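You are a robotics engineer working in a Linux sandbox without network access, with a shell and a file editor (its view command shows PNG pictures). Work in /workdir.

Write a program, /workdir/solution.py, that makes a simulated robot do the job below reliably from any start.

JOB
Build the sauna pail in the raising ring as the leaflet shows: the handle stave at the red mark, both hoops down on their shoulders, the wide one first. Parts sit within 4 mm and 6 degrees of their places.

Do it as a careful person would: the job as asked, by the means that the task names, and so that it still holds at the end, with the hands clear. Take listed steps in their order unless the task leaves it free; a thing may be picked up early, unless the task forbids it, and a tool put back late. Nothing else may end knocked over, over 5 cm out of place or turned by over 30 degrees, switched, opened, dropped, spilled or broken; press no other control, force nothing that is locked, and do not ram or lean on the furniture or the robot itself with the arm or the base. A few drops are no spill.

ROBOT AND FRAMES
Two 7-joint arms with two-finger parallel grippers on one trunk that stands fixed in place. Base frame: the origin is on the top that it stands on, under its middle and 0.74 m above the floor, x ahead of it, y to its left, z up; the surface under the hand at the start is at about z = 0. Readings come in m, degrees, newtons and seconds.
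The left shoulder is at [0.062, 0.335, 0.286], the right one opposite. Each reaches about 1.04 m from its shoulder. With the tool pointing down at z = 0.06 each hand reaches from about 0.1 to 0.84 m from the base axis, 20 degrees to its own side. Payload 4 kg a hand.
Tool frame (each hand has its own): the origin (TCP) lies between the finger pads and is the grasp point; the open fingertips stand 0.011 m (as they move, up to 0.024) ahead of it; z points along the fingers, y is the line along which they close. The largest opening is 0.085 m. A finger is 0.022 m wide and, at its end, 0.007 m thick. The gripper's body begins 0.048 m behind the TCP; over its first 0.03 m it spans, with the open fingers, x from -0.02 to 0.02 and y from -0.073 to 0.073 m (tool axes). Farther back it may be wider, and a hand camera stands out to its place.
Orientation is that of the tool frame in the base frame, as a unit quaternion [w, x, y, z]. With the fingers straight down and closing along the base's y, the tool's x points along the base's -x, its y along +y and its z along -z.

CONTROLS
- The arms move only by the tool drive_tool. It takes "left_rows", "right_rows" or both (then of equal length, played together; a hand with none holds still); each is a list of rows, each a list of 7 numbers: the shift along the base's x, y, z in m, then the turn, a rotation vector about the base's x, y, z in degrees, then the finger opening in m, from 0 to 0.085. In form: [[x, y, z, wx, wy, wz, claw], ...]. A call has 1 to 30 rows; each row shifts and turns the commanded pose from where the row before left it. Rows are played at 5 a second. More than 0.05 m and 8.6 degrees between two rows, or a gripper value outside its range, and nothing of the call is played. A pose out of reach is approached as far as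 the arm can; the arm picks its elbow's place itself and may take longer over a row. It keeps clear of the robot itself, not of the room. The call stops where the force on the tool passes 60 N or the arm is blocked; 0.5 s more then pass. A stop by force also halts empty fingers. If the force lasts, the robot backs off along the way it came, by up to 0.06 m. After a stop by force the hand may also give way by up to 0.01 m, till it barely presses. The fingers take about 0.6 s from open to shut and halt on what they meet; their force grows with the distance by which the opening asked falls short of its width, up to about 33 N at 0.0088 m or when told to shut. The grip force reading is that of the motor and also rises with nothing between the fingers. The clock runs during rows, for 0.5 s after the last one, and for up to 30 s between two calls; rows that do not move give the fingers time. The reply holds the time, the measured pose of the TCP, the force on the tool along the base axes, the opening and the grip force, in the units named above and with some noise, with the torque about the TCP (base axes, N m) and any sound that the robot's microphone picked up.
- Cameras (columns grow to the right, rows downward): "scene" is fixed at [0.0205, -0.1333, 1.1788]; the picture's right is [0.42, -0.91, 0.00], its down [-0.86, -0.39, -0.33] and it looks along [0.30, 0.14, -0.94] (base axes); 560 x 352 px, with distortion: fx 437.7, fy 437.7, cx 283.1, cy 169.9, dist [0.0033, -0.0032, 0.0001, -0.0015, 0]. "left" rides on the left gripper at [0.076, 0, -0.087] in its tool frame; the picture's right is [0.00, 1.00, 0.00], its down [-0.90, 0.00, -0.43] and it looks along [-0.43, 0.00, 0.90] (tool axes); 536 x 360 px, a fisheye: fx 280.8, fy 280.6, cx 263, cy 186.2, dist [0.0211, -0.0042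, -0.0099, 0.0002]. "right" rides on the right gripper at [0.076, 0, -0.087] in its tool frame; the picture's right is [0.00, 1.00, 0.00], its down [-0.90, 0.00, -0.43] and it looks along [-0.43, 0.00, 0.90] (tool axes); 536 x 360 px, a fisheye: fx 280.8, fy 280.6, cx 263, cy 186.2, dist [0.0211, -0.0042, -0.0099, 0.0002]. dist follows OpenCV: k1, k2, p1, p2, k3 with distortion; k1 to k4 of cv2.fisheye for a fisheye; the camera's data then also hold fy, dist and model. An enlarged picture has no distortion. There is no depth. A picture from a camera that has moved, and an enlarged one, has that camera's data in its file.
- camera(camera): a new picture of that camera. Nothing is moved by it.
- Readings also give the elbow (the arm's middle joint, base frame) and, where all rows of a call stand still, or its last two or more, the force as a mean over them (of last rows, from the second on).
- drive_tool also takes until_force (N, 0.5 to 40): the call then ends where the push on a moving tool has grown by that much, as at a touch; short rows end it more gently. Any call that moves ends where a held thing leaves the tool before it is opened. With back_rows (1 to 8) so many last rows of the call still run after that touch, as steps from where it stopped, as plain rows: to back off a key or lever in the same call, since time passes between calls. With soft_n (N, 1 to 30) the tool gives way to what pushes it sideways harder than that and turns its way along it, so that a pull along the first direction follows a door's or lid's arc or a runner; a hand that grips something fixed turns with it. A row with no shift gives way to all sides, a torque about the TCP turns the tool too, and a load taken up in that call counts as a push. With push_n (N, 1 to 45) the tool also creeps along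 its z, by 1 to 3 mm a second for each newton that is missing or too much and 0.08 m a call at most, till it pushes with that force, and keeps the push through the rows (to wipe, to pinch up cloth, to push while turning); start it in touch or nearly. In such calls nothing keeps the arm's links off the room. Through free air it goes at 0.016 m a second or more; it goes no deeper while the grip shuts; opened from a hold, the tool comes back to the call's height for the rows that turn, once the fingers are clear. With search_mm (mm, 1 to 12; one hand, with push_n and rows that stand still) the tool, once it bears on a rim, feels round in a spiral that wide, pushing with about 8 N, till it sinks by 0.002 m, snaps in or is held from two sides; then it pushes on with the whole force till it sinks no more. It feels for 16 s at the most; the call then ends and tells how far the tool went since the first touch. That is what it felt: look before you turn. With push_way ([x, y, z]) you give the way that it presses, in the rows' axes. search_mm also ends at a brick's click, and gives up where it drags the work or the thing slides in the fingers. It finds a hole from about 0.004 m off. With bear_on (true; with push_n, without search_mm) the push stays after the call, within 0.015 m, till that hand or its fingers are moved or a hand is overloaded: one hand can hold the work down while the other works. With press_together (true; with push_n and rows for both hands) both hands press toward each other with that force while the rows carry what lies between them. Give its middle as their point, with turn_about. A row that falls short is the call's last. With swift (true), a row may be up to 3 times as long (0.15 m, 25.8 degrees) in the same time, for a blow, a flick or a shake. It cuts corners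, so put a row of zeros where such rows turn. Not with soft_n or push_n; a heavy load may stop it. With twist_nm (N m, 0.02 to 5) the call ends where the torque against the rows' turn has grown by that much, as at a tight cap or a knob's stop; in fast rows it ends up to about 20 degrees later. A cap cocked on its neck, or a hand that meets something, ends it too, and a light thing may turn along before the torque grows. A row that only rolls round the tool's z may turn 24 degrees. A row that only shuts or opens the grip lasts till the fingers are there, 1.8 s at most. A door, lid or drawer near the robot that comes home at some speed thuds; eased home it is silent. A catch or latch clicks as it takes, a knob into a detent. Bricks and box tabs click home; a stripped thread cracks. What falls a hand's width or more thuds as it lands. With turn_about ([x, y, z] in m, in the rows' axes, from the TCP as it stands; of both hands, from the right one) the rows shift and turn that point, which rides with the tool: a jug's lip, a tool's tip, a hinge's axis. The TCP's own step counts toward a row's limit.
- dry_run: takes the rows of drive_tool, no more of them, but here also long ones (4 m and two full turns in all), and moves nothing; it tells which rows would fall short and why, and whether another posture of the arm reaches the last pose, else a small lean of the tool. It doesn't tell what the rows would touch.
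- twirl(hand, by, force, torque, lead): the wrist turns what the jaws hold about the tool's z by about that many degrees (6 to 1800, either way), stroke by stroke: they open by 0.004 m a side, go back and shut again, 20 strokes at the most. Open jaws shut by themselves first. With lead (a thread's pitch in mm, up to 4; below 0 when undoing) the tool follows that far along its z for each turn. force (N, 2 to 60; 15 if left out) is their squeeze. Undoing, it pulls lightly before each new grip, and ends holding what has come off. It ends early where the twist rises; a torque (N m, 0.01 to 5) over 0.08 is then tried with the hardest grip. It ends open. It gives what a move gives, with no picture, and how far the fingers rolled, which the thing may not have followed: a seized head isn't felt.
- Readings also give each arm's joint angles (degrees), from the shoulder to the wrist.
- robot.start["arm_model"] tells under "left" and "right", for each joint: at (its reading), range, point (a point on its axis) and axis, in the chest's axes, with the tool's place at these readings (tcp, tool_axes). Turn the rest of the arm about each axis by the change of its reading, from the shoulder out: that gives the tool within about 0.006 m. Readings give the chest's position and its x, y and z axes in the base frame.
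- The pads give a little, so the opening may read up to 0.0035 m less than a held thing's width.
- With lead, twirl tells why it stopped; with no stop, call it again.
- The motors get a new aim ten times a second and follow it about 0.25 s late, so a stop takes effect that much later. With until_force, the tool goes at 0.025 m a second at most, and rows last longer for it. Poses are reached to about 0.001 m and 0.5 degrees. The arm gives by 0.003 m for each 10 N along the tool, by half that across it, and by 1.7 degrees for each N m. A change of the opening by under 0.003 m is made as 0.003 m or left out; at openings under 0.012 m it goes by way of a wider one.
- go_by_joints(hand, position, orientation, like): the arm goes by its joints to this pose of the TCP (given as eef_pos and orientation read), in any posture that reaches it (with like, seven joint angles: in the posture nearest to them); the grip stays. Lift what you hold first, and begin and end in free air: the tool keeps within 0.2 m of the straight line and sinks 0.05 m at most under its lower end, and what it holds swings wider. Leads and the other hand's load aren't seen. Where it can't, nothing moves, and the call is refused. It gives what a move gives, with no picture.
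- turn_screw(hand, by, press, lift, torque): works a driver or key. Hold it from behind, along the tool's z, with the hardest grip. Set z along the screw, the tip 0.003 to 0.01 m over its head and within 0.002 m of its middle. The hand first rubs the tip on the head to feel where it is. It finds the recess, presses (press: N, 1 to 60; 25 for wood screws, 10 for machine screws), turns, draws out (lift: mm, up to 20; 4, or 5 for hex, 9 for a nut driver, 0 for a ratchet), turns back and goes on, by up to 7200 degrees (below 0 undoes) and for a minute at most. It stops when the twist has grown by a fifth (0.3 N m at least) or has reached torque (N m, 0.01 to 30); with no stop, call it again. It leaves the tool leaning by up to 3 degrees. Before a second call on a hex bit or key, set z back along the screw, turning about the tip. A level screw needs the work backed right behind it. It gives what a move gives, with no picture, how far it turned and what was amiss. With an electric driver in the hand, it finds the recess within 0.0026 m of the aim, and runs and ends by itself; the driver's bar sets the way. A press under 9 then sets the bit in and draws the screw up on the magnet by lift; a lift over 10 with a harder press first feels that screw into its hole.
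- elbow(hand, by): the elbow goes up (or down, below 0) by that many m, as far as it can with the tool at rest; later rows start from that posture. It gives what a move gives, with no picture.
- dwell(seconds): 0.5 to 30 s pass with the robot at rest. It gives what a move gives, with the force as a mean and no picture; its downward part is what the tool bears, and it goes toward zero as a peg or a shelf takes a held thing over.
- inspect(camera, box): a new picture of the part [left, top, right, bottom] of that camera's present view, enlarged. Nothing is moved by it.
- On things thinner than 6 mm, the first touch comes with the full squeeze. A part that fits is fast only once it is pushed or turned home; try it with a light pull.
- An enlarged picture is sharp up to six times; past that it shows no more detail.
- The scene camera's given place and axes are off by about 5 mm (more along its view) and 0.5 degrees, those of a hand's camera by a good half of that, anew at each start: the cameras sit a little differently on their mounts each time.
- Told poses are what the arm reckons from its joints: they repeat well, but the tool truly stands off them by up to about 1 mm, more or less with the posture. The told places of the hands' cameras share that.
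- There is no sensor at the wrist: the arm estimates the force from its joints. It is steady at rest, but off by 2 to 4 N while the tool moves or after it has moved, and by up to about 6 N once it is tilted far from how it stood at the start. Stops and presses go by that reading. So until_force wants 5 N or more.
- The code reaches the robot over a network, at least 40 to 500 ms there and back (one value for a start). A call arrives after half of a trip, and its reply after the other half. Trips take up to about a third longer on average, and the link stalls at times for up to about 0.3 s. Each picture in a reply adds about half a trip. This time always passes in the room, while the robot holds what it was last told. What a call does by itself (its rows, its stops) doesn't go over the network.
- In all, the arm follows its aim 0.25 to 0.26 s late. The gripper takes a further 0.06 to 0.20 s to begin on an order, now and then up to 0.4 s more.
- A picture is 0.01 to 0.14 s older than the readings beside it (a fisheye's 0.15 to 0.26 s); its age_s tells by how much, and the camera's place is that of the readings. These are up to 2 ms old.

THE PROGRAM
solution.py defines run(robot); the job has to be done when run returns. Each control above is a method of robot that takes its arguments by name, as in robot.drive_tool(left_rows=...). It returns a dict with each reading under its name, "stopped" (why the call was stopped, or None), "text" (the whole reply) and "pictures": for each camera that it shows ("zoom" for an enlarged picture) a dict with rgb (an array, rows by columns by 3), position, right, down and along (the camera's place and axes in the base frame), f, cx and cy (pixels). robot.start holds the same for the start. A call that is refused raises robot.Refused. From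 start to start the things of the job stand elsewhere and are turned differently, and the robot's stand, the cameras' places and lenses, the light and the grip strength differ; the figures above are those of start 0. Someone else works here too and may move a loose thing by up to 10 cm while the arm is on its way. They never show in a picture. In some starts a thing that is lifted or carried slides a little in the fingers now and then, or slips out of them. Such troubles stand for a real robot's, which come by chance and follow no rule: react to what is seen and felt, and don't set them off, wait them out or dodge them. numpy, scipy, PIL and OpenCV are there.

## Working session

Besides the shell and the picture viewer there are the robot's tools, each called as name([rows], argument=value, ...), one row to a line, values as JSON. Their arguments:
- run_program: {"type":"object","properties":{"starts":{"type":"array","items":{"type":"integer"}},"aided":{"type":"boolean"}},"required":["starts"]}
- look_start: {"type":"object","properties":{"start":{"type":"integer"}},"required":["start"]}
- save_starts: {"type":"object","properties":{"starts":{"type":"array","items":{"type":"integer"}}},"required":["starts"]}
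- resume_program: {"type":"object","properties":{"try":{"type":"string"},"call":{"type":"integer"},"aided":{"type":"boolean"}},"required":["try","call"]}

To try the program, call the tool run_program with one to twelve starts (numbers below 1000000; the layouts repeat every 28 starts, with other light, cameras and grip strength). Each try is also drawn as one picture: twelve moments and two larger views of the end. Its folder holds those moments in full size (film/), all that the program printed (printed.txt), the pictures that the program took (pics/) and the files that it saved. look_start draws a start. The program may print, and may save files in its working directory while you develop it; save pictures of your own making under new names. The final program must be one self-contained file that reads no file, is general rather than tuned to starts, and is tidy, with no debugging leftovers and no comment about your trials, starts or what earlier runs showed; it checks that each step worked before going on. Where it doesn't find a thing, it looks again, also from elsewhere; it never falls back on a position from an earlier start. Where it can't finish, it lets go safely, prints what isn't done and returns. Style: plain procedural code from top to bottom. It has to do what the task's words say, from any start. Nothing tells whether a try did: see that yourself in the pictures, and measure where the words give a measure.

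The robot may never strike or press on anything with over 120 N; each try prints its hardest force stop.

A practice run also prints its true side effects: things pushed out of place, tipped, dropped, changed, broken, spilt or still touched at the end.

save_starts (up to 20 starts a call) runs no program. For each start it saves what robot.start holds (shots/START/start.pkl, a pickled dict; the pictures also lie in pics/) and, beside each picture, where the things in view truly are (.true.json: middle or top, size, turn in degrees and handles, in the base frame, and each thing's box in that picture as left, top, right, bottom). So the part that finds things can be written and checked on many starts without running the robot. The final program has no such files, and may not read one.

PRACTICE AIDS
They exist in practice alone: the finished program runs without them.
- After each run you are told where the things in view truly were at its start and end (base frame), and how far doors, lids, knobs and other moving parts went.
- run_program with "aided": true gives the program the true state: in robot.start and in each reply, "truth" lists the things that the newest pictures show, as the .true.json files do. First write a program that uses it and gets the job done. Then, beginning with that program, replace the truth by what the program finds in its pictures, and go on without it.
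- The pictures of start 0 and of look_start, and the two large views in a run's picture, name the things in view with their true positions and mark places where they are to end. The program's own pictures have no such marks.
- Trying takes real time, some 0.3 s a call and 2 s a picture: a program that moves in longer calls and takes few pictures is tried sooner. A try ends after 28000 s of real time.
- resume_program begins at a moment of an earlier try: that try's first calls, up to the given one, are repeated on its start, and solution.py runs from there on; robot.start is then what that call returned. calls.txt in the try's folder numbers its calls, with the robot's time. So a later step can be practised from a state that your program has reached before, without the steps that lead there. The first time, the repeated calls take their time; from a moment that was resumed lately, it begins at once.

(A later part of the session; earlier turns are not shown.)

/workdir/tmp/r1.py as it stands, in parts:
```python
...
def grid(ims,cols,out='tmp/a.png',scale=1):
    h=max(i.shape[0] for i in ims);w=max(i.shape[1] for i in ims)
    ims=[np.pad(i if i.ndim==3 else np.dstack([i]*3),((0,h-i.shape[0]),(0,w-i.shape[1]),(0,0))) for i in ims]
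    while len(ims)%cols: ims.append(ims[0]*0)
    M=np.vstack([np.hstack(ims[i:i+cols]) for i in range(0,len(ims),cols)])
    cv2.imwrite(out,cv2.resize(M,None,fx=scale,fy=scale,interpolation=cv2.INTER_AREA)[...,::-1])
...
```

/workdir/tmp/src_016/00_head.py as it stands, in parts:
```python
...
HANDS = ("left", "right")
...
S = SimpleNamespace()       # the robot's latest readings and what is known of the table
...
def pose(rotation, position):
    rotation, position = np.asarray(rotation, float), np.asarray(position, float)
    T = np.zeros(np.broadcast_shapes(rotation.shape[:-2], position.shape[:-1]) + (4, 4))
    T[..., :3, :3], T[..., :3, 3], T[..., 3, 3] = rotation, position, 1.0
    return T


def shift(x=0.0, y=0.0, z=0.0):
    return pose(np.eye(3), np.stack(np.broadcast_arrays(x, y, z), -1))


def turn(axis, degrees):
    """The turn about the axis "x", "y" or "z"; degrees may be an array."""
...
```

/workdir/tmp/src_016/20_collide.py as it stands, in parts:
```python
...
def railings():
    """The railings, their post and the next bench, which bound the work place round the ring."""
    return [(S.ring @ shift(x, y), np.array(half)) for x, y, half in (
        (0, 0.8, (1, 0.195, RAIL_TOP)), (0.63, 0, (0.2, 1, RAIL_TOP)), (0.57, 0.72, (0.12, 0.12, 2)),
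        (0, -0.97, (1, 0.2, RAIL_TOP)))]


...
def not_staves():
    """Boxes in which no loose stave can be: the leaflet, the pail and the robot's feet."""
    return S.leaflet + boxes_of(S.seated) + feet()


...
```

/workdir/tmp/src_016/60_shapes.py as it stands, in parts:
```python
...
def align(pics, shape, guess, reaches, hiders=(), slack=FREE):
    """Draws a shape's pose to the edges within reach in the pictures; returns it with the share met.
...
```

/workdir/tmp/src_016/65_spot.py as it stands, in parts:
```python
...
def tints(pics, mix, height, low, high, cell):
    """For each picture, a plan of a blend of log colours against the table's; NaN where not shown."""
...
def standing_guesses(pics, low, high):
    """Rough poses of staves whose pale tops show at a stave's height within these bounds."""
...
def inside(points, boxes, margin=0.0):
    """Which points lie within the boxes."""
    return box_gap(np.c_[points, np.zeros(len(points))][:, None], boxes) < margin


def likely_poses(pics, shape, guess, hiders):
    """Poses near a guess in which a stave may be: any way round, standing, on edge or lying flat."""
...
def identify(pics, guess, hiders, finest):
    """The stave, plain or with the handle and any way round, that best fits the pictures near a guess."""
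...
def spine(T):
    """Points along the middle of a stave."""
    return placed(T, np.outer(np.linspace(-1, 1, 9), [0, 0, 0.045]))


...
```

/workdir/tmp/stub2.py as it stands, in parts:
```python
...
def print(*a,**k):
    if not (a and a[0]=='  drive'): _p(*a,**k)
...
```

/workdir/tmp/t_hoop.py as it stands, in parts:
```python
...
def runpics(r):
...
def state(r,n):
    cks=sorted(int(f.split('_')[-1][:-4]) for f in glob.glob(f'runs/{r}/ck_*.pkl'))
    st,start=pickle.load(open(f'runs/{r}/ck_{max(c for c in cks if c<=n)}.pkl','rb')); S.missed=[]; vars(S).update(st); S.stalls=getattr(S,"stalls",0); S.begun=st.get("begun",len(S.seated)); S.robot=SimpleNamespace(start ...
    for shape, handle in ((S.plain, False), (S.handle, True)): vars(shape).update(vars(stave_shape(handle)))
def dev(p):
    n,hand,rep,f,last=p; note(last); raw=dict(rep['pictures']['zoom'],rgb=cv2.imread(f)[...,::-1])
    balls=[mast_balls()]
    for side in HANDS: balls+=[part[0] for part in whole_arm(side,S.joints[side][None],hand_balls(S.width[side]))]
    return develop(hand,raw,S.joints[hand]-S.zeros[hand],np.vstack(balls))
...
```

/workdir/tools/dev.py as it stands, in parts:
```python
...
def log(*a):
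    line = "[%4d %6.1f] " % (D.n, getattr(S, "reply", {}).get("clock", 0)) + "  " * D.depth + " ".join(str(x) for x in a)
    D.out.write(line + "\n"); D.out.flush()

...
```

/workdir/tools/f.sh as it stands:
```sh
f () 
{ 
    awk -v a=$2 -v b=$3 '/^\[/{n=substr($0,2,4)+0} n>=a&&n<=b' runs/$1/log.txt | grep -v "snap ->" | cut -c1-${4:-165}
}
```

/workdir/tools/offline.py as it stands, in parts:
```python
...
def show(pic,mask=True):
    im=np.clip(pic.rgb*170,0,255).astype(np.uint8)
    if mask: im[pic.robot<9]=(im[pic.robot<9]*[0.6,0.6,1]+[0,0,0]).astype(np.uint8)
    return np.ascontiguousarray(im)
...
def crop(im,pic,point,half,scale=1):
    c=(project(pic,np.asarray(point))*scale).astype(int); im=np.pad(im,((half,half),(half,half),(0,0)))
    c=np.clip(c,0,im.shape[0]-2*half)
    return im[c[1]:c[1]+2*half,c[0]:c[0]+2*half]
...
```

run_program(starts=[14,15,16,17,18,19,20,21,22,23,24,25])

```text
start 14: the program ran to its end; ended at 1732 s after 534 calls; force stops 0; side effects: none; picture: runs/016_start14/film.png
truly, at the start (base frame, m): handle stave middle [0.296, 0.476, 0.007], turned -91.0 degrees; pail stave middle [0.247, 0.219, 0.019], turned 165.0 degrees; pail stave middle [0.335, 0.25, 0.066], turned 90.0 degrees; pail stave middle [0.121, 0.045, 0.006], turned 41.0 degrees; pail stave middle [0.237, 0.129, 0.006], turned 161.0 degrees; pail stave middle [0.376, 0.074, 0.007], turned -37.0 degrees; pail stave middle [0.366, -0.191, 0.007], turned -108.0 degrees; pail stave middle [0.239, -0.221, 0.006], turned -103.0 degrees; pail stave middle [0.266, -0.317, 0.006], turned -109.0 degrees; pail stave middle [0.335, -0.393, 0.066], turned -90.0 degrees; pail stave middle [0.392, -0.494, 0.007], turned 151.0 degrees; wide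 hoop middle [0.493, 0.257, 0.011], turned -75.0 degrees; narrow hoop middle [0.588, -0.416, 0.007], turned -20.0 degrees; leaflet middle [0.649, -0.06, 0.133], turned -90.0 degrees
truly, at the end (base frame, m): handle stave middle [0.386, -0.06, 0.106], turned 0.0 degrees; pail stave middle [0.255, -0.078, 0.07], turned -164.0 degrees; pail stave middle [0.312, 0.007, 0.07], turned 98.0 degrees; pail stave middle [0.309, -0.126, 0.07], turned -99.0 degrees; pail stave middle [0.348, -0.121, 0.07], turned -66.0 degrees; pail stave middle [0.349, 0.001, 0.07], turned 65.0 degrees; pail stave middle [0.376, -0.024, 0.07], turned 33.0 degrees; pail stave middle [0.256, -0.04, 0.07], turned 164.0 degrees; pail stave middle [0.275, -0.11, 0.07], turned -131.0 degrees; pail stave middle [0.276, -0.008, 0.07], turned 130.0 degrees; pail stave middle [0.376, -0.096, 0.07], turned -33.0 degrees; wide hoop middle [0.32, -0.059, 0.053], turned -131.0 degrees; narrow hoop middle [0.319, -0.06, 0.103], turned 48.0 degrees
The pail is built.
seated 11 hoops 2 setbacks 0 clock 1731.6 calls 534

start 15: the program ran to its end; ended at 1583 s after 503 calls; force stops 0; side effects: none; picture: runs/016_start15/film.png
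truly, at the start (base frame, m): handle stave middle [0.302, 0.387, 0.005], turned 3.0 degrees; pail stave middle [0.335, 0.296, 0.066], turned 90.0 degrees; pail stave middle [0.244, 0.27, 0.006], turned -135.0 degrees; pail stave middle [0.335, 0.204, 0.066], turned 90.0 degrees; pail stave middle [0.211, 0.105, 0.007], turned 77.0 degrees; pail stave middle [0.459, 0.03, 0.007], turned -99.0 degrees; pail stave middle [0.194, -0.189, 0.007], turned 116.0 degrees; pail stave middle [0.335, -0.301, 0.066], turned -90.0 degrees; pail stave middle [0.216, -0.319, 0.007], turned 40.0 degrees; pail stave middle [0.335, -0.393, 0.066], turned -90.0 degrees; pail stave middle [0.24, -0.422, 0.007], turned 166.0 degrees; wide hoop middle [0.496, 0.282, 0.011], turned 3.0 degrees; narrow hoop middle [0.502, -0.396, 0.007], turned -104.0 degrees; leaflet middle [0.632, -0.05, 0.133], turned -90.0 degrees
truly, at the end (base frame, m): handle stave middle [0.386, -0.06, 0.106], turned 0.0 degrees; pail stave middle [0.256, -0.041, 0.07], turned 164.0 degrees; pail stave middle [0.311, -0.124, 0.07], turned -98.0 degrees; pail stave middle [0.276, -0.009, 0.07], turned 131.0 degrees; pail stave middle [0.276, -0.111, 0.07], turned -131.0 degrees; pail stave middle [0.376, -0.024, 0.07], turned 33.0 degrees; pail stave middle [0.256, -0.079, 0.07], turned -164.0 degrees; pail stave middle [0.348, 0.001, 0.07], turned 65.0 degrees; pail stave middle [0.377, -0.096, 0.07], turned -32.0 degrees; pail stave middle [0.311, 0.007, 0.07], turned 98.0 degrees; pail stave middle [0.349, -0.121, 0.07], turned -66.0 degrees; wide hoop middle [0.321, -0.061, 0.053], turned 4.0 degrees; narrow hoop middle [0.319, -0.061, 0.103], turned -30.0 degrees
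The pail is built.
seated 11 hoops 2 setbacks 0 clock 1582.7 calls 503

start 16: the program ran to its end; ended at 1511 s after 503 calls; force stops 0; side effects: none; picture: runs/016_start16/film.png
truly, at the start (base frame, m): handle stave middle [0.502, 0.375, 0.005], turned -151.0 degrees; pail stave middle [0.247, 0.397, 0.007], turned -148.0 degrees; pail stave middle [0.335, 0.25, 0.066], turned 90.0 degrees; pail stave middle [0.191, 0.129, 0.007], turned 94.0 degrees; pail stave middle [0.335, 0.158, 0.066], turned 90.0 degrees; pail stave middle [0.413, 0.126, 0.007], turned -121.0 degrees; pail stave middle [0.42, -0.191, 0.007], turned 119.0 degrees; pail stave middle [0.459, -0.233, 0.007], turned -152.0 degrees; pail stave middle [0.335, -0.347, 0.066], turned -90.0 degrees; pail stave middle [0.335, -0.393, 0.066], turned -90.0 degrees; pail stave middle [0.365, -0.539, 0.007], turned 106.0 degrees; wide hoop middle [0.48, 0.24, 0.011], turned -90.0 degrees; narrow hoop middle [0.504, -0.4, 0.007], turned -78.0 degrees; leaflet middle [0.649, -0.06, 0.133], turned -90.0 degrees
truly, at the end (base frame, m): handle stave middle [0.386, -0.06, 0.106], turned 0.0 degrees; pail stave middle [0.31, -0.126, 0.07], turned -98.0 degrees; pail stave middle [0.31, 0.006, 0.07], turned 98.0 degrees; pail stave middle [0.255, -0.079, 0.07], turned -164.0 degrees; pail stave middle [0.256, -0.041, 0.07], turned 163.0 degrees; pail stave middle [0.276, -0.11, 0.07], turned -131.0 degrees; pail stave middle [0.377, -0.023, 0.07], turned 33.0 degrees; pail stave middle [0.376, -0.096, 0.07], turned -33.0 degrees; pail stave middle [0.348, 0.001, 0.07], turned 65.0 degrees; pail stave middle [0.276, -0.009, 0.07], turned 130.0 degrees; pail stave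 middle [0.348, -0.121, 0.07], turned -65.0 degrees; wide hoop middle [0.32, -0.059, 0.053], turned -45.0 degrees; narrow hoop middle [0.32, -0.06, 0.103], turned 19.0 degrees
The pail is built.
seated 11 hoops 2 setbacks 0 clock 1511.0 calls 503

start 17: the program ran to its end; ended at 2089 s after 701 calls; force stops 0; side effects: none; picture: runs/016_start17/film.png
truly, at the start (base frame, m): handle stave middle [0.21, 0.536, 0.005], turned 159.0 degrees; pail stave middle [0.235, 0.446, 0.066], turned 90.0 degrees; pail stave middle [0.159, 0.39, 0.007], turned -72.0 degrees; pail stave middle [0.235, 0.354, 0.066], turned 90.0 degrees; pail stave middle [0.235, 0.308, 0.066], turned 90.0 degrees; pail stave middle [0.165, 0.272, 0.007], turned -149.0 degrees; pail stave middle [0.154, -0.034, 0.007], turned -139.0 degrees; pail stave middle [0.235, -0.151, 0.066], turned -90.0 degrees; pail stave middle [0.235, -0.197, 0.066], turned -90.0 degrees; pail stave middle [0.084, -0.179, 0.007], turned -157.0 degrees; pail stave middle [0.214, -0.38, 0.007], turned 138.0 degrees; wide hoop middle [0.425, 0.404, 0.011], turned -7.0 degrees; narrow hoop middle [0.414, -0.217, 0.007], turned -99.0 degrees; leaflet middle [0.525, 0.093, 0.133], turned -90.0 degrees
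truly, at the end (base frame, m): handle stave middle [0.286, 0.09, 0.106], turned 0.0 degrees; pail stave middle [0.248, 0.151, 0.07], turned 65.0 degrees; pail stave middle [0.276, 0.053, 0.07], turned -33.0 degrees; pail stave middle [0.177, 0.141, 0.07], turned 130.0 degrees; pail stave middle [0.156, 0.11, 0.07], turned 163.0 degrees; pail stave middle [0.155, 0.072, 0.07], turned -163.0 degrees; pail stave middle [0.175, 0.039, 0.07], turned -131.0 degrees; pail stave middle [0.211, 0.156, 0.07], turned 98.0 degrees; pail stave middle [0.277, 0.126, 0.07], turned 33.0 degrees; pail stave middle [0.21, 0.025, 0.07], turned -98.0 degrees; pail stave middle [0.248, 0.029, 0.07], turned -66.0 degrees; wide hoop middle [0.22, 0.089, 0.053], turned 164.0 degrees; narrow hoop middle [0.22, 0.089, 0.103], turned -129.0 degrees
Setback: a part is no longer where it was measured
Setback: a part is no longer where it was measured
The pail is built.
seated 11 hoops 2 setbacks 0 clock 2089.3 calls 701

start 18: the program ran to its end; ended at 1739 s after 541 calls; force stops 0; side effects: none; picture: runs/016_start18/film.png
truly, at the start (base frame, m): handle stave middle [0.397, 0.413, 0.005], turned 145.0 degrees; pail stave middle [0.246, 0.277, 0.006], turned -134.0 degrees; pail stave middle [0.335, 0.25, 0.066], turned 90.0 degrees; pail stave middle [0.267, 0.198, 0.007], turned 37.0 degrees; pail stave middle [0.475, 0.071, 0.007], turned -134.0 degrees; pail stave middle [0.239, 0.078, 0.007], turned 8.0 degrees; pail stave middle [0.443, -0.23, 0.007], turned 169.0 degrees; pail stave middle [0.404, -0.366, 0.021], turned 8.0 degrees; pail stave middle [0.336, -0.343, 0.066], turned -90.0 degrees; pail stave middle [0.24, -0.449, 0.007], turned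 34.0 degrees; pail stave middle [0.351, -0.544, 0.007], turned 95.0 degrees; wide hoop middle [0.503, 0.218, 0.011], turned -95.0 degrees; narrow hoop middle [0.528, -0.458, 0.007], turned 104.0 degrees; leaflet middle [0.63, -0.099, 0.133], turned -90.0 degrees
truly, at the end (base frame, m): handle stave middle [0.386, -0.059, 0.106], turned 0.0 degrees; pail stave middle [0.255, -0.078, 0.07], turned -165.0 degrees; pail stave middle [0.348, 0.001, 0.07], turned 66.0 degrees; pail stave middle [0.376, -0.096, 0.07], turned -33.0 degrees; pail stave middle [0.31, -0.126, 0.07], turned -98.0 degrees; pail stave middle [0.376, -0.023, 0.07], turned 33.0 degrees; pail stave middle [0.275, -0.11, 0.07], turned -131.0 degrees; pail stave middle [0.311, 0.006, 0.07], turned 98.0 degrees; pail stave middle [0.276, -0.009, 0.07], turned 130.0 degrees; pail stave middle [0.348, -0.121, 0.07], turned -66.0 degrees; pail stave middle [0.256, -0.04, 0.07], turned 163.0 degrees; wide hoop middle [0.319, -0.059, 0.053], turned -152.0 degrees; narrow hoop middle [0.32, -0.061, 0.103], turned -177.0 degrees
The pail is built.
seated 11 hoops 2 setbacks 0 clock 1739.1 calls 541

start 19: the program ran to its end; ended at 1730 s after 537 calls; force stops 0; side effects: none; picture: runs/016_start19/film.png
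truly, at the start (base frame, m): handle stave middle [0.278, 0.515, 0.005], turned 161.0 degrees; pail stave middle [0.21, 0.471, 0.02], turned 152.0 degrees; pail stave middle [0.335, 0.35, 0.066], turned 90.0 degrees; pail stave middle [0.158, 0.234, 0.007], turned -110.0 degrees; pail stave middle [0.335, 0.258, 0.066], turned 90.0 degrees; pail stave middle [0.261, 0.201, 0.007], turned -84.0 degrees; pail stave middle [0.303, -0.106, 0.007], turned 155.0 degrees; pail stave middle [0.11, -0.175, 0.007], turned -9.0 degrees; pail stave middle [0.335, -0.247, 0.066], turned -90.0 degrees; pail stave middle [0.335, -0.289, 0.065], turned -90.0 degrees; pail stave middle [0.336, -0.385, 0.024], turned -92.0 degrees; wide hoop middle [0.563, 0.372, 0.011], turned -91.0 degrees; narrow hoop middle [0.502, -0.339, 0.007], turned 21.0 degrees; leaflet middle [0.609, 0.037, 0.133], turned -88.0 degrees
truly, at the end (base frame, m): handle stave middle [0.386, 0.04, 0.106], turned 0.0 degrees; pail stave middle [0.348, -0.021, 0.07], turned -66.0 degrees; pail stave middle [0.311, 0.106, 0.07], turned 98.0 degrees; pail stave middle [0.377, 0.005, 0.07], turned -33.0 degrees; pail stave middle [0.276, 0.091, 0.07], turned 131.0 degrees; pail stave middle [0.256, 0.021, 0.07], turned -164.0 degrees; pail stave middle [0.377, 0.076, 0.07], turned 33.0 degrees; pail stave middle [0.31, -0.026, 0.07], turned -98.0 degrees; pail stave middle [0.256, 0.059, 0.07], turned 163.0 degrees; pail stave middle [0.348, 0.101, 0.07], turned 66.0 degrees; pail stave middle [0.275, -0.011, 0.07], turned -130.0 degrees; wide hoop middle [0.32, 0.041, 0.053], turned -167.0 degrees; narrow hoop middle [0.32, 0.039, 0.103], turned 2.0 degrees
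The pail is built.
seated 11 hoops 2 setbacks 0 clock 1730.0 calls 537

start 20: the program ran to its end; ended at 1937 s after 602 calls; force stops 0; side effects: none; picture: runs/016_start20/film.png
truly, at the start (base frame, m): handle stave middle [0.452, 0.378, 0.016], turned -29.0 degrees; pail stave middle [0.335, 0.296, 0.066], turned 90.0 degrees; pail stave middle [0.215, 0.201, 0.007], turned 52.0 degrees; pail stave middle [0.335, 0.204, 0.066], turned 90.0 degrees; pail stave middle [0.275, 0.209, 0.006], turned -94.0 degrees; pail stave middle [0.29, 0.067, 0.007], turned 150.0 degrees; pail stave middle [0.332, -0.214, 0.007], turned 133.0 degrees; pail stave middle [0.214, -0.242, 0.007], turned 175.0 degrees; pail stave middle [0.335, -0.347, 0.066], turned -90.0 degrees; pail stave middle [0.213, -0.289, 0.015], turned -32.0 degrees; pail stave middle [0.249, -0.504, 0.007], turned -57.0 degrees; wide hoop middle [0.537, 0.265, 0.011], turned -84.0 degrees; narrow hoop middle [0.542, -0.403, 0.007], turned -115.0 degrees; leaflet middle [0.649, -0.06, 0.133], turned -90.0 degrees
truly, at the end (base frame, m): handle stave middle [0.386, -0.059, 0.106], turned 0.0 degrees; pail stave middle [0.276, -0.009, 0.07], turned 131.0 degrees; pail stave middle [0.256, -0.079, 0.07], turned -164.0 degrees; pail stave middle [0.31, 0.006, 0.07], turned 98.0 degrees; pail stave middle [0.376, -0.096, 0.07], turned -33.0 degrees; pail stave middle [0.377, -0.024, 0.07], turned 33.0 degrees; pail stave middle [0.349, 0.001, 0.07], turned 65.0 degrees; pail stave middle [0.348, -0.121, 0.07], turned -65.0 degrees; pail stave middle [0.276, -0.11, 0.07], turned -131.0 degrees; pail stave middle [0.31, -0.126, 0.07], turned -98.0 degrees; pail stave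 middle [0.256, -0.041, 0.07], turned 163.0 degrees; wide hoop middle [0.32, -0.061, 0.053], turned -155.0 degrees; narrow hoop middle [0.321, -0.06, 0.103], turned -26.0 degrees
Setback: a stave is not where it was seen
The pail is built.
seated 11 hoops 2 setbacks 0 clock 1936.9 calls 602

start 21: the program ran to its end; ended at 1466 s after 507 calls; force stops 0; side effects: none; picture: runs/016_start21/film.png
truly, at the start (base frame, m): handle stave middle [0.341, 0.609, 0.017], turned -41.0 degrees; pail stave middle [0.285, 0.546, 0.066], turned 90.0 degrees; pail stave middle [0.192, 0.517, 0.007], turned -32.0 degrees; pail stave middle [0.219, 0.376, 0.022], turned -180.0 degrees; pail stave middle [0.285, 0.408, 0.066], turned 90.0 degrees; pail stave middle [0.416, 0.343, 0.007], turned 149.0 degrees; pail stave middle [0.233, 0.059, 0.007], turned -57.0 degrees; pail stave middle [0.237, -0.013, 0.026], turned -8.0 degrees; pail stave middle [0.285, -0.097, 0.066], turned -90.0 degrees; pail stave middle [0.285, -0.143, 0.066], turned -90.0 degrees; pail stave middle [0.285, -0.189, 0.066], turned -90.0 degrees; wide hoop middle [0.42, 0.514, 0.011], turned -91.0 degrees; narrow hoop middle [0.535, -0.141, 0.007], turned -30.0 degrees; leaflet middle [0.599, 0.19, 0.133], turned -90.0 degrees
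truly, at the end (base frame, m): handle stave middle [0.336, 0.189, 0.106], turned 0.0 degrees; pail stave middle [0.26, 0.125, 0.07], turned -98.0 degrees; pail stave middle [0.225, 0.139, 0.07], turned -131.0 degrees; pail stave middle [0.205, 0.172, 0.07], turned -164.0 degrees; pail stave middle [0.206, 0.209, 0.07], turned 163.0 degrees; pail stave middle [0.326, 0.153, 0.07], turned -33.0 degrees; pail stave middle [0.327, 0.226, 0.07], turned 33.0 degrees; pail stave middle [0.297, 0.129, 0.07], turned -66.0 degrees; pail stave middle [0.298, 0.251, 0.07], turned 66.0 degrees; pail stave middle [0.26, 0.256, 0.07], turned 98.0 degrees; pail stave middle [0.226, 0.24, 0.07], turned 131.0 degrees; wide hoop middle [0.27, 0.189, 0.053], turned -128.0 degrees; narrow hoop middle [0.27, 0.19, 0.103], turned -5.0 degrees
The pail is built.
seated 11 hoops 2 setbacks 0 clock 1465.9 calls 507

start 22: the program ran to its end; ended at 2251 s after 683 calls; force stops 0; side effects: none; picture: runs/016_start22/film.png
truly, at the start (base frame, m): handle stave middle [0.271, 0.45, 0.005], turned -132.0 degrees; pail stave middle [0.285, 0.346, 0.066], turned 90.0 degrees; pail stave middle [0.285, 0.297, 0.066], turned 90.0 degrees; pail stave middle [0.325, 0.278, 0.029], turned 3.0 degrees; pail stave middle [0.285, 0.208, 0.066], turned 90.0 degrees; pail stave middle [0.396, 0.137, 0.007], turned 168.0 degrees; pail stave middle [0.098, -0.151, 0.007], turned 41.0 degrees; pail stave middle [0.285, -0.251, 0.066], turned -90.0 degrees; pail stave middle [0.233, -0.199, 0.058], turned 133.0 degrees; pail stave middle [0.262, -0.385, 0.032], turned 171.0 degrees; pail stave middle [0.22, -0.488, 0.007], turned -128.0 degrees; wide hoop middle [0.486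, 0.342, 0.011], turned 107.0 degrees; narrow hoop middle [0.412, -0.302, 0.007], turned 86.0 degrees; leaflet middle [0.594, 0.007, 0.133], turned -89.0 degrees
truly, at the end (base frame, m): handle stave middle [0.336, -0.011, 0.106], turned 0.0 degrees; pail stave middle [0.299, 0.051, 0.07], turned 65.0 degrees; pail stave middle [0.26, 0.057, 0.07], turned 98.0 degrees; pail stave middle [0.226, -0.061, 0.07], turned -131.0 degrees; pail stave middle [0.226, 0.041, 0.07], turned 131.0 degrees; pail stave middle [0.206, 0.01, 0.07], turned 163.0 degrees; pail stave middle [0.26, -0.077, 0.07], turned -98.0 degrees; pail stave middle [0.327, 0.026, 0.07], turned 33.0 degrees; pail stave middle [0.326, -0.046, 0.07], turned -32.0 degrees; pail stave middle [0.205, -0.028, 0.07], turned -164.0 degrees; pail stave middle [0.298, -0.071, 0.07], turned -66.0 degrees; wide hoop middle [0.27, -0.011, 0.053], turned 115.0 degrees; narrow hoop middle [0.27, -0.011, 0.103], turned 58.0 degrees
Setback: no stave for the next place is to be seen
Setback: a stave is not where it was seen
Setback: no stave for the next place is to be seen
Setback: no stave for the next place is to be seen
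Setback: a stave is not where it was seen
Setback: no stave for the next place is to be seen
Setback: no stave for the next place is to be seen
Setback: no stave for the next place is to be seen
Setback: no stave for the next place is to be seen
The pail is built.
seated 11 hoops 2 setbacks 0 clock 2250.8 calls 683

start 23: the program ran to its end; ended at 1855 s after 588 calls; force stops 0; side effects: none; picture: runs/016_start23/film.png
truly, at the start (base frame, m): handle stave middle [0.471, 0.414, 0.005], turned 175.0 degrees; pail stave middle [0.223, 0.369, 0.019], turned 93.0 degrees; pail stave middle [0.227, 0.289, 0.007], turned -122.0 degrees; pail stave middle [0.267, 0.26, 0.013], turned 3.0 degrees; pail stave middle [0.261, 0.13, 0.007], turned -154.0 degrees; pail stave middle [0.491, -0.035, 0.006], turned 133.0 degrees; pail stave middle [0.431, -0.189, 0.007], turned -36.0 degrees; pail stave middle [0.446, -0.32, 0.006], turned 144.0 degrees; pail stave middle [0.424, -0.372, 0.007], turned 99.0 degrees; pail stave middle [0.335, -0.393, 0.066], turned -90.0 degrees; pail stave middle [0.404, -0.437, 0.011], turned 8.0 degrees; wide hoop middle [0.48, 0.24, 0.011], turned -90.0 degrees; narrow hoop middle [0.547, -0.429, 0.007], turned -126.0 degrees; leaflet middle [0.639, -0.074, 0.133], turned -91.0 degrees
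truly, at the end (base frame, m): handle stave middle [0.386, -0.061, 0.106], turned -1.0 degrees; pail stave middle [0.256, -0.078, 0.07], turned -164.0 degrees; pail stave middle [0.311, -0.125, 0.07], turned -98.0 degrees; pail stave middle [0.276, -0.111, 0.07], turned -131.0 degrees; pail stave middle [0.276, -0.009, 0.07], turned 131.0 degrees; pail stave middle [0.311, 0.006, 0.07], turned 98.0 degrees; pail stave middle [0.348, 0.001, 0.07], turned 66.0 degrees; pail stave middle [0.256, -0.041, 0.07], turned 163.0 degrees; pail stave middle [0.376, -0.097, 0.07], turned -33.0 degrees; pail stave middle [0.377, -0.024, 0.07], turned 32.0 degrees; pail stave middle [0.348, -0.122, 0.07], turned -66.0 degrees; wide hoop middle [0.32, -0.061, 0.053], turned -99.0 degrees; narrow hoop middle [0.32, -0.061, 0.103], turned -17.0 degrees
Setback: the left hand did not lift its part
The pail is built.
seated 11 hoops 2 setbacks 0 clock 1854.5 calls 588

start 24: the program ran to its end; ended at 1890 s after 639 calls; force stops 0; side effects: none; picture: runs/016_start24/film.png
truly, at the start (base frame, m): handle stave middle [0.308, 0.431, 0.005], turned 11.0 degrees; pail stave middle [0.335, 0.296, 0.066], turned 90.0 degrees; pail stave middle [0.221, 0.351, 0.006], turned -141.0 degrees; pail stave middle [0.335, 0.204, 0.066], turned 90.0 degrees; pail stave middle [0.152, 0.143, 0.007], turned -102.0 degrees; pail stave middle [0.438, 0.109, 0.007], turned 152.0 degrees; pail stave middle [0.428, -0.169, 0.007], turned -158.0 degrees; pail stave middle [0.17, -0.201, 0.006], turned -4.0 degrees; pail stave middle [0.279, -0.316, 0.058], turned 101.0 degrees; pail stave middle [0.176, -0.32, 0.006], turned 18.0 degrees; pail stave middle [0.335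, -0.439, 0.066], turned -90.0 degrees; wide hoop middle [0.464, 0.271, 0.011], turned -88.0 degrees; narrow hoop middle [0.482, -0.38, 0.007], turned -106.0 degrees; leaflet middle [0.649, -0.06, 0.133], turned -90.0 degrees
truly, at the end (base frame, m): handle stave middle [0.386, -0.059, 0.106], turned 0.0 degrees; pail stave middle [0.311, 0.007, 0.07], turned 98.0 degrees; pail stave middle [0.256, -0.041, 0.07], turned 164.0 degrees; pail stave middle [0.348, 0.002, 0.07], turned 66.0 degrees; pail stave middle [0.376, -0.096, 0.07], turned -33.0 degrees; pail stave middle [0.347, -0.121, 0.07], turned -67.0 degrees; pail stave middle [0.376, -0.024, 0.07], turned 33.0 degrees; pail stave middle [0.255, -0.078, 0.07], turned -164.0 degrees; pail stave middle [0.31, -0.127, 0.07], turned -98.0 degrees; pail stave middle [0.276, -0.111, 0.07], turned -131.0 degrees; pail stave middle [0.276, -0.009, 0.07], turned 131.0 degrees; wide hoop middle [0.32, -0.061, 0.053], turned -70.0 degrees; narrow hoop middle [0.32, -0.06, 0.103], turned -3.0 degrees
Setback: the right hand met something on its way: stopped in row 4 (right hand): the force on the tool changed by as much as was asked; the commanded pose now lies on the row's line, as far along as the tool got
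The pail is built.
seated 11 hoops 2 setbacks 0 clock 1889.5 calls 639

start 25: the program ran to its end; ended at 1903 s after 616 calls; force stops 0; side effects: none; picture: runs/016_start25/film.png
truly, at the start (base frame, m): handle stave middle [0.445, 0.382, 0.016], turned -13.0 degrees; pail stave middle [0.448, 0.174, 0.007], turned -163.0 degrees; pail stave middle [0.335, 0.25, 0.066], turned 90.0 degrees; pail stave middle [0.185, 0.277, 0.006], turned -121.0 degrees; pail stave middle [0.463, 0.099, 0.006], turned 165.0 degrees; pail stave middle [0.223, 0.118, 0.007], turned -60.0 degrees; pail stave middle [0.18, -0.173, 0.007], turned -148.0 degrees; pail stave middle [0.225, -0.301, 0.006], turned 1.0 degrees; pail stave middle [0.272, -0.379, 0.007], turned 49.0 degrees; pail stave middle [0.335, -0.393, 0.066], turned -90.0 degrees; pail stave middle [0.261, -0.518, 0.007], turned -76.0 degrees; wide hoop middle [0.546, 0.274, 0.011], turned -80.0 degrees; narrow hoop middle [0.509, -0.396, 0.007], turned -88.0 degrees; leaflet middle [0.649, -0.06, 0.133], turned -90.0 degrees
truly, at the end (base frame, m): handle stave middle [0.386, -0.061, 0.106], turned -1.0 degrees; pail stave middle [0.276, -0.111, 0.07], turned -131.0 degrees; pail stave middle [0.377, -0.025, 0.07], turned 33.0 degrees; pail stave middle [0.256, -0.079, 0.07], turned -164.0 degrees; pail stave middle [0.276, -0.01, 0.07], turned 131.0 degrees; pail stave middle [0.256, -0.041, 0.07], turned 164.0 degrees; pail stave middle [0.311, 0.007, 0.07], turned 98.0 degrees; pail stave middle [0.376, -0.096, 0.07], turned -33.0 degrees; pail stave middle [0.347, -0.121, 0.07], turned -66.0 degrees; pail stave middle [0.349, 0.001, 0.07], turned 65.0 degrees; pail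 stave middle [0.31, -0.126, 0.07], turned -98.0 degrees; wide hoop middle [0.321, -0.061, 0.053], turned -127.0 degrees; narrow hoop middle [0.32, -0.06, 0.103], turned -36.0 degrees
Setback: the left hand met something on its way: stopped in row 7 (left hand): the force on the tool changed by as much as was asked; the commanded pose now lies on the row's line, as far along as the tool got
The pail is built.
seated 11 hoops 2 setbacks 0 clock 1902.8 calls 616
```

```bash
cd /workdir; diff -rq src tmp/src_016 && echo "src = src_016"; ls runs | grep ^016 | tr '\n' ' '; ls runs/016_start22
. tools/f.sh; f 016_start22 0 9999 150 | grep -E "^\[" | grep -E "next_stave|study ->|SETB|put_down|survey$|drag|CHECKPOINT" | tail -50
```

```text
src = src_016
016_start14 016_start15 016_start16 016_start17 016_start18 016_start19 016_start20 016_start21 016_start22 016_start23 016_start24 016_start25 calls.pkl
calls.txt
ck_124.pkl
ck_149.pkl
ck_174.pkl
ck_218.pkl
ck_260.pkl
ck_298.pkl
ck_336.pkl
ck_34.pkl
ck_374.pkl
ck_396.pkl
ck_420.pkl
ck_440.pkl
ck_460.pkl
ck_484.pkl
ck_504.pkl
ck_524.pkl
ck_545.pkl
ck_571.pkl
ck_598.pkl
ck_642.pkl
ck_71.pkl
ck_97.pkl
film
film.png
log.txt
pics
printed.txt
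solution.py
[ 154  473.4] study -> <stave [0.285 0.206 0.064] z1.00> 0.62  (2.4s)
[ 174  518.9] CHECKPOINT seated 5 hoops 0
[ 174  518.9] next_stave -> [<stave [0.396 0.135 0.007] z-0.02>,<plan left open 0.060 cost 0.4 >] (2.5s)
[ 179  535.6] study -> <stave [0.396 0.136 0.007] z-0.02> 0.82  (2.5s)
[ 218  637.7] CHECKPOINT seated 6 hoops 0
[ 218  637.7] next_stave -> [<stave [ 0.261 -0.386  0.031] z0.01>,<plan right open 0.059 cost 1.2 >] (5.3s)
[ 224  662.1] study -> <stave [ 0.261 -0.385  0.032] z0.00> 0.84  (2.3s)
[ 260  760.6] CHECKPOINT seated 7 hoops 0
[ 260  760.6] next_stave -> [<stave [0.325 0.277 0.028] z0.37>,<plan left open 0.061 cost 0.7 >] (7.1s)
[ 265  780.8] study -> <stave [0.325 0.277 0.028] z0.36> 0.74  (2.6s)
[ 298  880.6] CHECKPOINT seated 8 hoops 0
[ 298  880.6] next_stave -> [<stave [ 0.098 -0.151  0.007] z-0.01>,<plan left open 0.060 cost 2.5 >] (2.3s)
[ 304  897.3] study -> <stave [ 0.099 -0.151  0.007] z-0.02> 0.83  (3.0s)
[ 336  987.1] CHECKPOINT seated 9 hoops 0
[ 336  987.1] next_stave -> [<stave [ 0.219 -0.489  0.007] z-0.03>,<plan right open 0.061 cost 0.6 >] (1.8s)
[ 341 1011.3] study -> <stave [ 0.219 -0.489  0.007] z-0.02> 0.76  (2.3s)
[ 374 1104.5] CHECKPOINT seated 10 hoops 0
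[ 374 1104.5]   !!SETBACK in next_stave no stave for the next place is to be seen
[ 382 1128.2] survey
[ 396 1177.8] CHECKPOINT seated 10 hoops 0
[ 396 1177.8] next_stave -> [<stave [0.649 0.571 0.057] z0.63>,<plan left open 0.031 cost 4.6 >] (1.8s)
[ 401 1226.8]   !!SETBACK in study a stave is not where it was seen
[ 406 1243.6] survey
[ 420 1285.8] CHECKPOINT seated 10 hoops 0
[ 420 1285.8]   !!SETBACK in next_stave no stave for the next place is to be seen
[ 426 1327.5] survey
[ 440 1364.9] CHECKPOINT seated 10 hoops 0
[ 440 1364.9]   !!SETBACK in next_stave no stave for the next place is to be seen
[ 446 1405.5] survey
[ 460 1445.2] CHECKPOINT seated 10 hoops 0
[ 460 1445.2] next_stave -> [<stave [ 0.664 -0.485  0.051] z0.61>,<plan right open 0.027 cost 4.6 >] (1.6s)
[ 464 1474.7]   !!SETBACK in study a stave is not where it was seen
[ 470 1493.9] survey
[ 484 1534.1] CHECKPOINT seated 10 hoops 0
[ 484 1534.1]   !!SETBACK in next_stave no stave for the next place is to be seen
[ 490 1574.4] survey
[ 504 1613.0] CHECKPOINT seated 10 hoops 0
[ 504 1613.0]   !!SETBACK in next_stave no stave for the next place is to be seen
[ 510 1646.2] survey
[ 524 1685.2] CHECKPOINT seated 10 hoops 0
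[ 524 1685.2]   !!SETBACK in next_stave no stave for the next place is to be seen
[ 530 1723.9] survey
[ 545 1770.9] CHECKPOINT seated 10 hoops 0
[ 545 1770.9]   !!SETBACK in next_stave no stave for the next place is to be seen
[ 551 1814.4] survey
[ 571 1877.5] CHECKPOINT seated 10 hoops 0
[ 571 1877.5] next_stave -> [<stave [ 0.234 -0.199  0.058] z1.00>,<plan left open 0.026 cost 1.8 direct>] (0.5s)
[ 577 1912.5] study -> <stave [ 0.234 -0.199  0.058] z1.00> 0.62  (1.7s)
[ 598 1965.8] CHECKPOINT seated 11 hoops 0
[ 642 2114.8] CHECKPOINT seated 11 hoops 1
```

View /workdir/runs/016_start22/film.png

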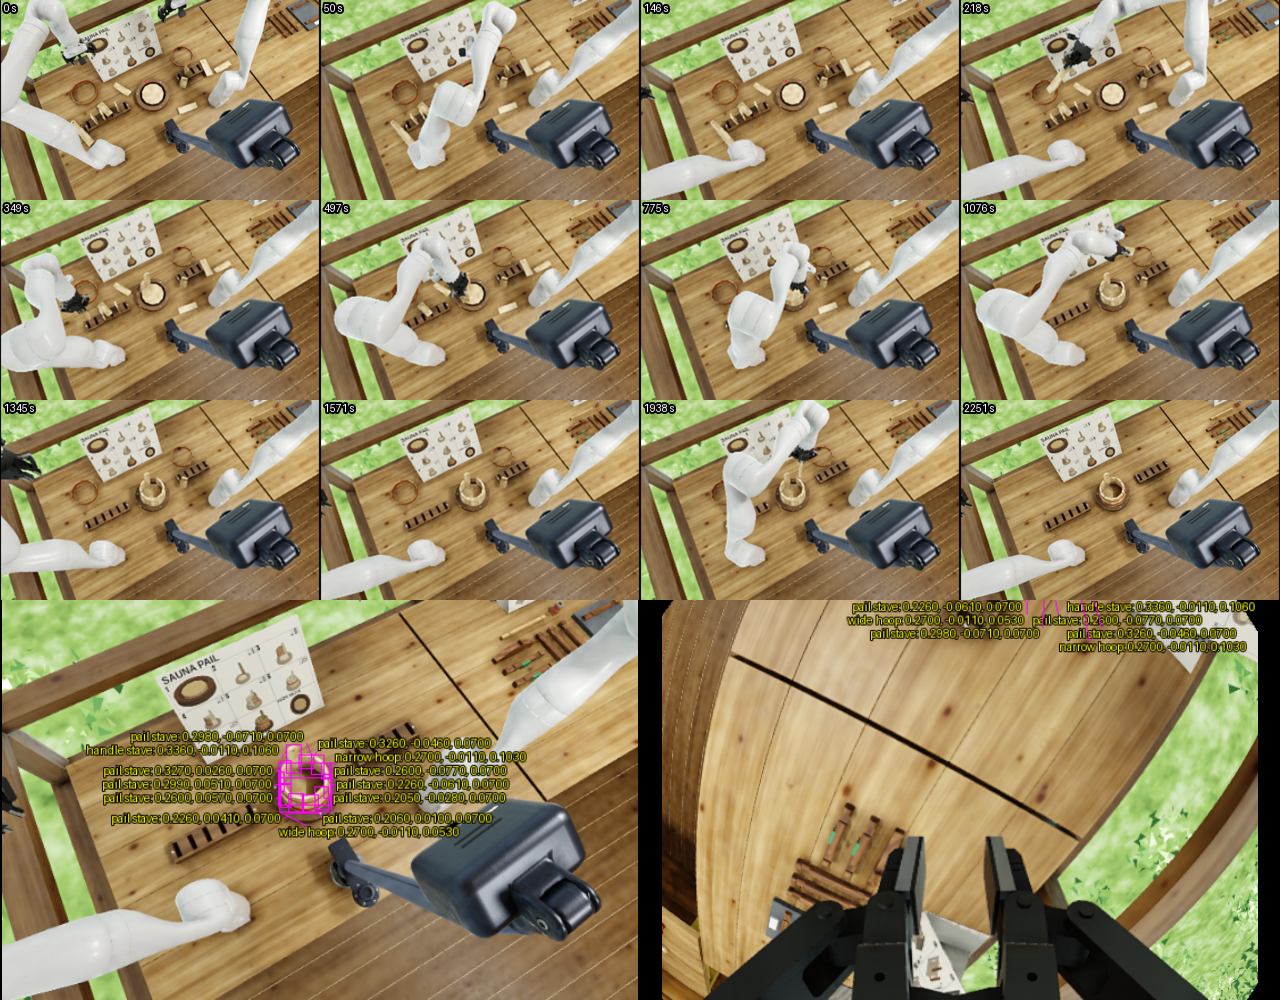

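```bash
cd /workdir; cat > tmp/t_st.py <<'E'
exec(open('tmp/t_hoop.py').read())
r=sys.argv[1]; p=np.array(eval(sys.argv[2])); P=runpics(r); L=open(f'runs/{r}/log.txt').read().split('\n')
ends=[int(l[1:5]) for l in L if l.startswith('[') and 'survey ->' in l]; ims=[]
for n in ends:
    state(r,n); S.stalls=0; hand=HANDS[int(p[1]<S.ring[1,3])]
    pics=[dev(q) for q in [q for q in P if q[0]<=n][-6:] if q[1]==hand]; c=S.ring[:2,3]
    low,high=(c+[-0.36,-0.76],c+[0.43,0.03]) if hand=='right' else (c+[-0.36,-0.03],c+[0.43,0.62])
    G=standing_guesses(pics,low,high); d=[np.linalg.norm(g[:2,3]-p[:2]) for g in G]
    k=int(np.argmin(d)) if d else None
    plans=tints(pics,[0,0,1],0.115,p[:2]-0.03,p[:2]+0.03,0.002)
    T=shift(*p)@turn('z',float(sys.argv[3]))@turn('y',-4)
    s=identify(pics,T,not_staves(),0.002)
    print(n,len(G),k,k is not None and round(d[k],3),'tints at top',plans[:,14:17,14:17].mean((1,2)),'share at truth %.2f'%s.share,s.pose[:3,3])
    if len(ims)<18: ims+=[crop(cv2.resize(show(pic),None,fx=3,fy=3,interpolation=cv2.INTER_CUBIC),pic,p,130,3) for pic in pics]
grid(ims,6)
E
OMP_NUM_THREADS=1 python3 tmp/t_st.py 016_start22 "[0.233,-0.199,0.058]" 133
```

```text
34 88 25 0.007 tints at top [-0.0781  0.2604 -0.4542] share at truth 0.68 [ 0.2335 -0.1996  0.0577]
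396 80 14 0.008 tints at top [ 0.2638  0.36   -0.1539] share at truth 0.58 [ 0.2338 -0.1992  0.0577]
420 144 11 0.007 tints at top [0.3175 0.0561 0.0104] share at truth 0.57 [ 0.234  -0.1988  0.0576]
440 83 20 0.007 tints at top [ 0.1153 -0.3963 -0.018 ] share at truth 0.62 [ 0.2339 -0.1996  0.0576]
460 75 11 0.008 tints at top [ 0.0983 -0.2558  0.3205] share at truth 0.66 [ 0.2339 -0.1993  0.0576]
484 122 11 0.005 tints at top [-0.1328  0.2944  0.2727] share at truth 0.54 [ 0.2337 -0.1994  0.0577]
504 87 19 0.007 tints at top [-0.1718  0.4694  0.293 ] share at truth 0.59 [ 0.2339 -0.1994  0.0577]
524 80 16 0.008 tints at top [-0.0963  0.2493 -0.418 ] share at truth 0.65 [ 0.2339 -0.1995  0.0576]
545 133 41 0.007 tints at top [ 0.366   0.2711 -0.2688] share at truth 0.52 [ 0.2343 -0.2     0.0577]
571 86 7 0.008 tints at top [ 0.3019 -0.0239 -0.1623] share at truth 0.64 [ 0.2338 -0.1993  0.0576]
```

View /workdir/tmp/a.png

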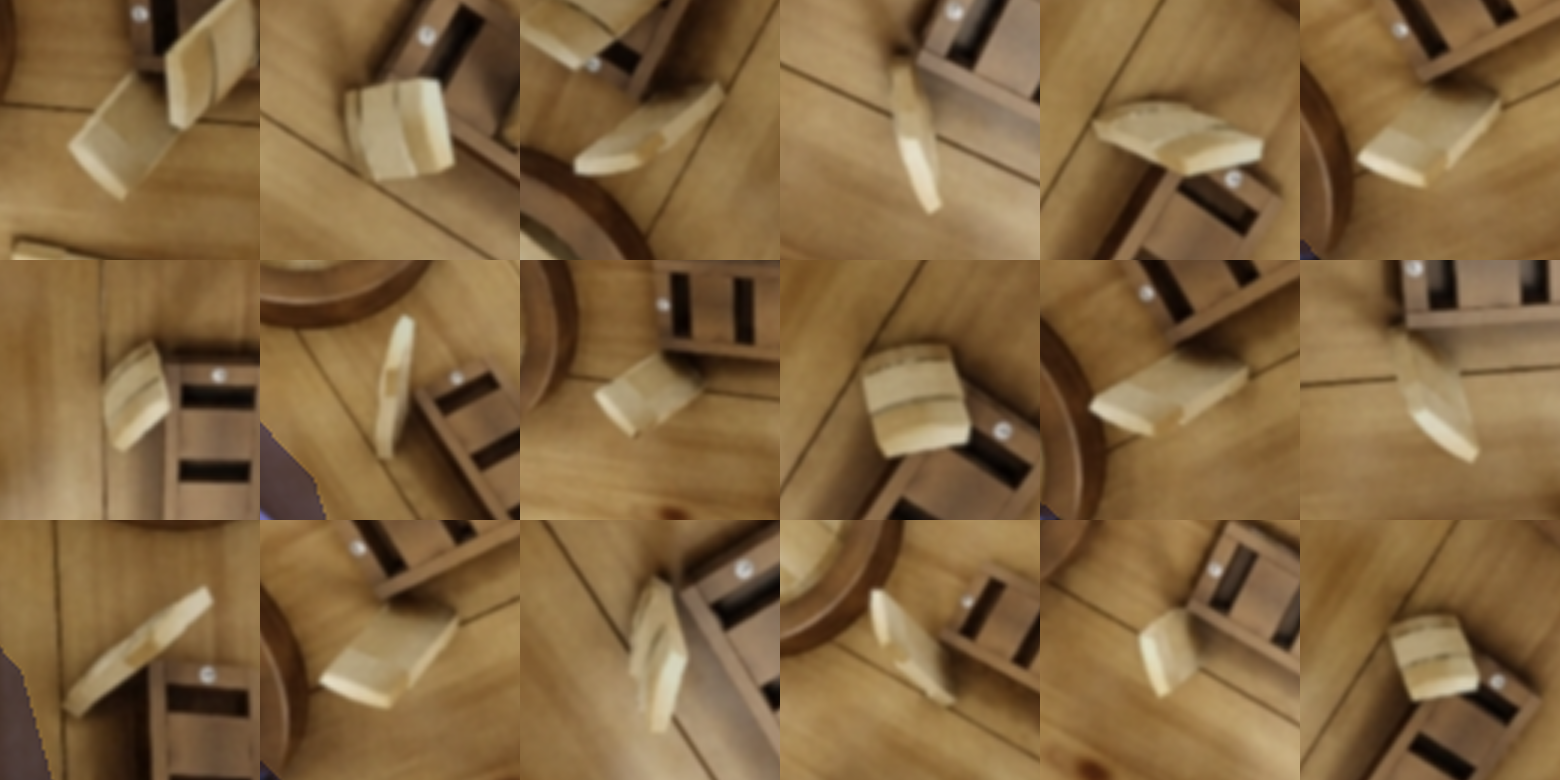

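```bash
cd /workdir; cat > tmp/t_st2.py <<'E'
exec(open('tmp/t_hoop.py').read())
r=sys.argv[1]; p=np.array(eval(sys.argv[2])); P=runpics(r); L=open(f'runs/{r}/log.txt').read().split('\n')
ends=[int(l[1:5]) for l in L if l.startswith('[') and 'survey ->' in l]
for n in ends:
    state(r,n); S.stalls=0; hand=HANDS[int(p[1]<S.ring[1,3])]
    pics=[dev(q) for q in [q for q in P if q[0]<=n][-6:] if q[1]==hand]; c=S.ring[:2,3]
    low,high=(c+[-0.36,-0.76],c+[0.43,0.03]) if hand=='right' else (c+[-0.36,-0.03],c+[0.43,0.62])
    taken=not_staves()+railings()
    G=[g for g in standing_guesses(pics,low,high) if inside(spine(g),taken,0.002).mean()<0.4]; t0=time.time()
    sh=np.array([max(align(pics,S.plain,T,(0.006,0.004,0.002),taken)[1] for T in likely_poses(pics,S.plain,g,taken)[1:3]) for g in G])
    d=[np.linalg.norm(g[:2,3]-p[:2]) for g in G]; k=int(np.argmin(d))
    print(n,len(G),'rank',k,'d %.3f'%d[k],'share %.2f'%sh[k],'new rank',(sh>sh[k]).sum(),'top',np.sort(sh)[::-1][:5].round(2),'%.1fs'%(time.time()-t0),[g[:2,3].round(2).tolist() for g in G[:4]])
E
export OMP_NUM_THREADS=1; python3 tmp/t_st2.py 016_start22 "[0.233,-0.199,0.058]" > tmp/o1.txt & python3 tmp/t_st2.py 016_start24 "[0.279,-0.316,0.058]"; wait; cat tmp/o1.txt; grep -A14 "survey ->" runs/016_start24/log.txt | head -16 | cut -c1-100
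```

```text
35 57 rank 9 d 0.006 share 0.58 new rank 0 top [0.58 0.51 0.21 0.19 0.18] 1.2s [[0.33, -0.44], [0.54, -0.15], [0.56, -0.25], [0.56, -0.13]]
229 44 rank 9 d 0.081 share 0.11 new rank 22 top [0.23 0.19 0.18 0.17 0.17] 1.2s [[0.54, -0.21], [0.55, -0.17], [0.54, -0.19], [0.55, -0.1]]
34 73 rank 16 d 0.007 share 0.66 new rank 0 top [0.66 0.58 0.26 0.24 0.23] 1.4s [[0.5, -0.03], [0.5, -0.09], [0.5, -0.14], [0.5, -0.07]]
396 63 rank 7 d 0.008 share 0.38 new rank 0 top [0.38 0.27 0.24 0.21 0.21] 2.1s [[0.49, -0.11], [0.62, -0.25], [0.49, -0.04], [0.12, -0.33]]
420 114 rank 5 d 0.007 share 0.56 new rank 0 top [0.56 0.28 0.25 0.19 0.19] 3.8s [[0.49, -0.07], [0.51, -0.14], [0.09, -0.38], [0.12, -0.31]]
440 62 rank 8 d 0.007 share 0.52 new rank 0 top [0.52 0.29 0.26 0.25 0.24] 2.1s [[0.6, -0.26], [0.5, -0.1], [0.11, -0.34], [0.52, -0.19]]
460 57 rank 7 d 0.008 share 0.39 new rank 0 top [0.39 0.24 0.18 0.18 0.17] 2.0s [[0.48, -0.08], [0.48, -0.06], [0.22, -0.04], [-0.03, -0.07]]
484 96 rank 5 d 0.005 share 0.54 new rank 0 top [0.54 0.31 0.24 0.22 0.2 ] 3.2s [[0.48, -0.03], [0.07, -0.4], [0.11, -0.35], [0.02, -0.62]]
504 67 rank 11 d 0.007 share 0.58 new rank 0 top [0.58 0.27 0.25 0.24 0.22] 2.3s [[0.49, -0.17], [0.48, -0.11], [0.48, -0.08], [0.48, -0.06]]
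524 58 rank 6 d 0.008 share 0.64 new rank 0 top [0.64 0.29 0.27 0.21 0.19] 2.0s [[0.5, -0.15], [0.51, -0.19], [0.5, -0.09], [0.11, -0.31]]
545 103 rank 24 d 0.007 share 0.51 new rank 0 top [0.51 0.25 0.23 0.22 0.22] 3.6s [[0.49, -0.04], [0.08, -0.28], [0.5, -0.1], [0.61, -0.21]]
571 62 rank 3 d 0.008 share 0.57 new rank 0 top [0.57 0.23 0.22 0.2  0.2 ] 2.2s [[0.48, -0.08], [0.51, -0.15], [0.33, -0.6], [0.24, -0.2]]
[  35  111.7] survey -> 
      <handle [0.342 0.419 0.007] z-0.02> 0.55 
      <stave [ 0.176 -0.32   0.006] z-0.01> 0.76 
      <stave [0.221 0.351 0.007] z-0.01> 0.76 
      <stave [ 0.171 -0.201  0.006] z-0.01> 0.74 
      <stave [0.438 0.109 0.007] z-0.02> 0.65 
      <stave [0.335 0.205 0.064] z1.00> 0.60 
      <stave [0.152 0.143 0.007] z-0.02> 0.60 
      <stave [0.335 0.297 0.065] z1.00> 0.56 
      <stave [ 0.429 -0.169  0.007] z-0.02> 0.54 
      <stave [ 0.336 -0.439  0.065] z1.00> 0.51 
      <part [0.465 0.272 0.012] z1.00> 0.00 
      <part [ 0.482 -0.38   0.008] z1.00> 0.00 
      <part [ 0.335  0.231 -0.   ] z1.00> 0.40 
      <part [ 0.336 -0.35  -0.   ] z1.00> 0.45  (42.6s)
--
```

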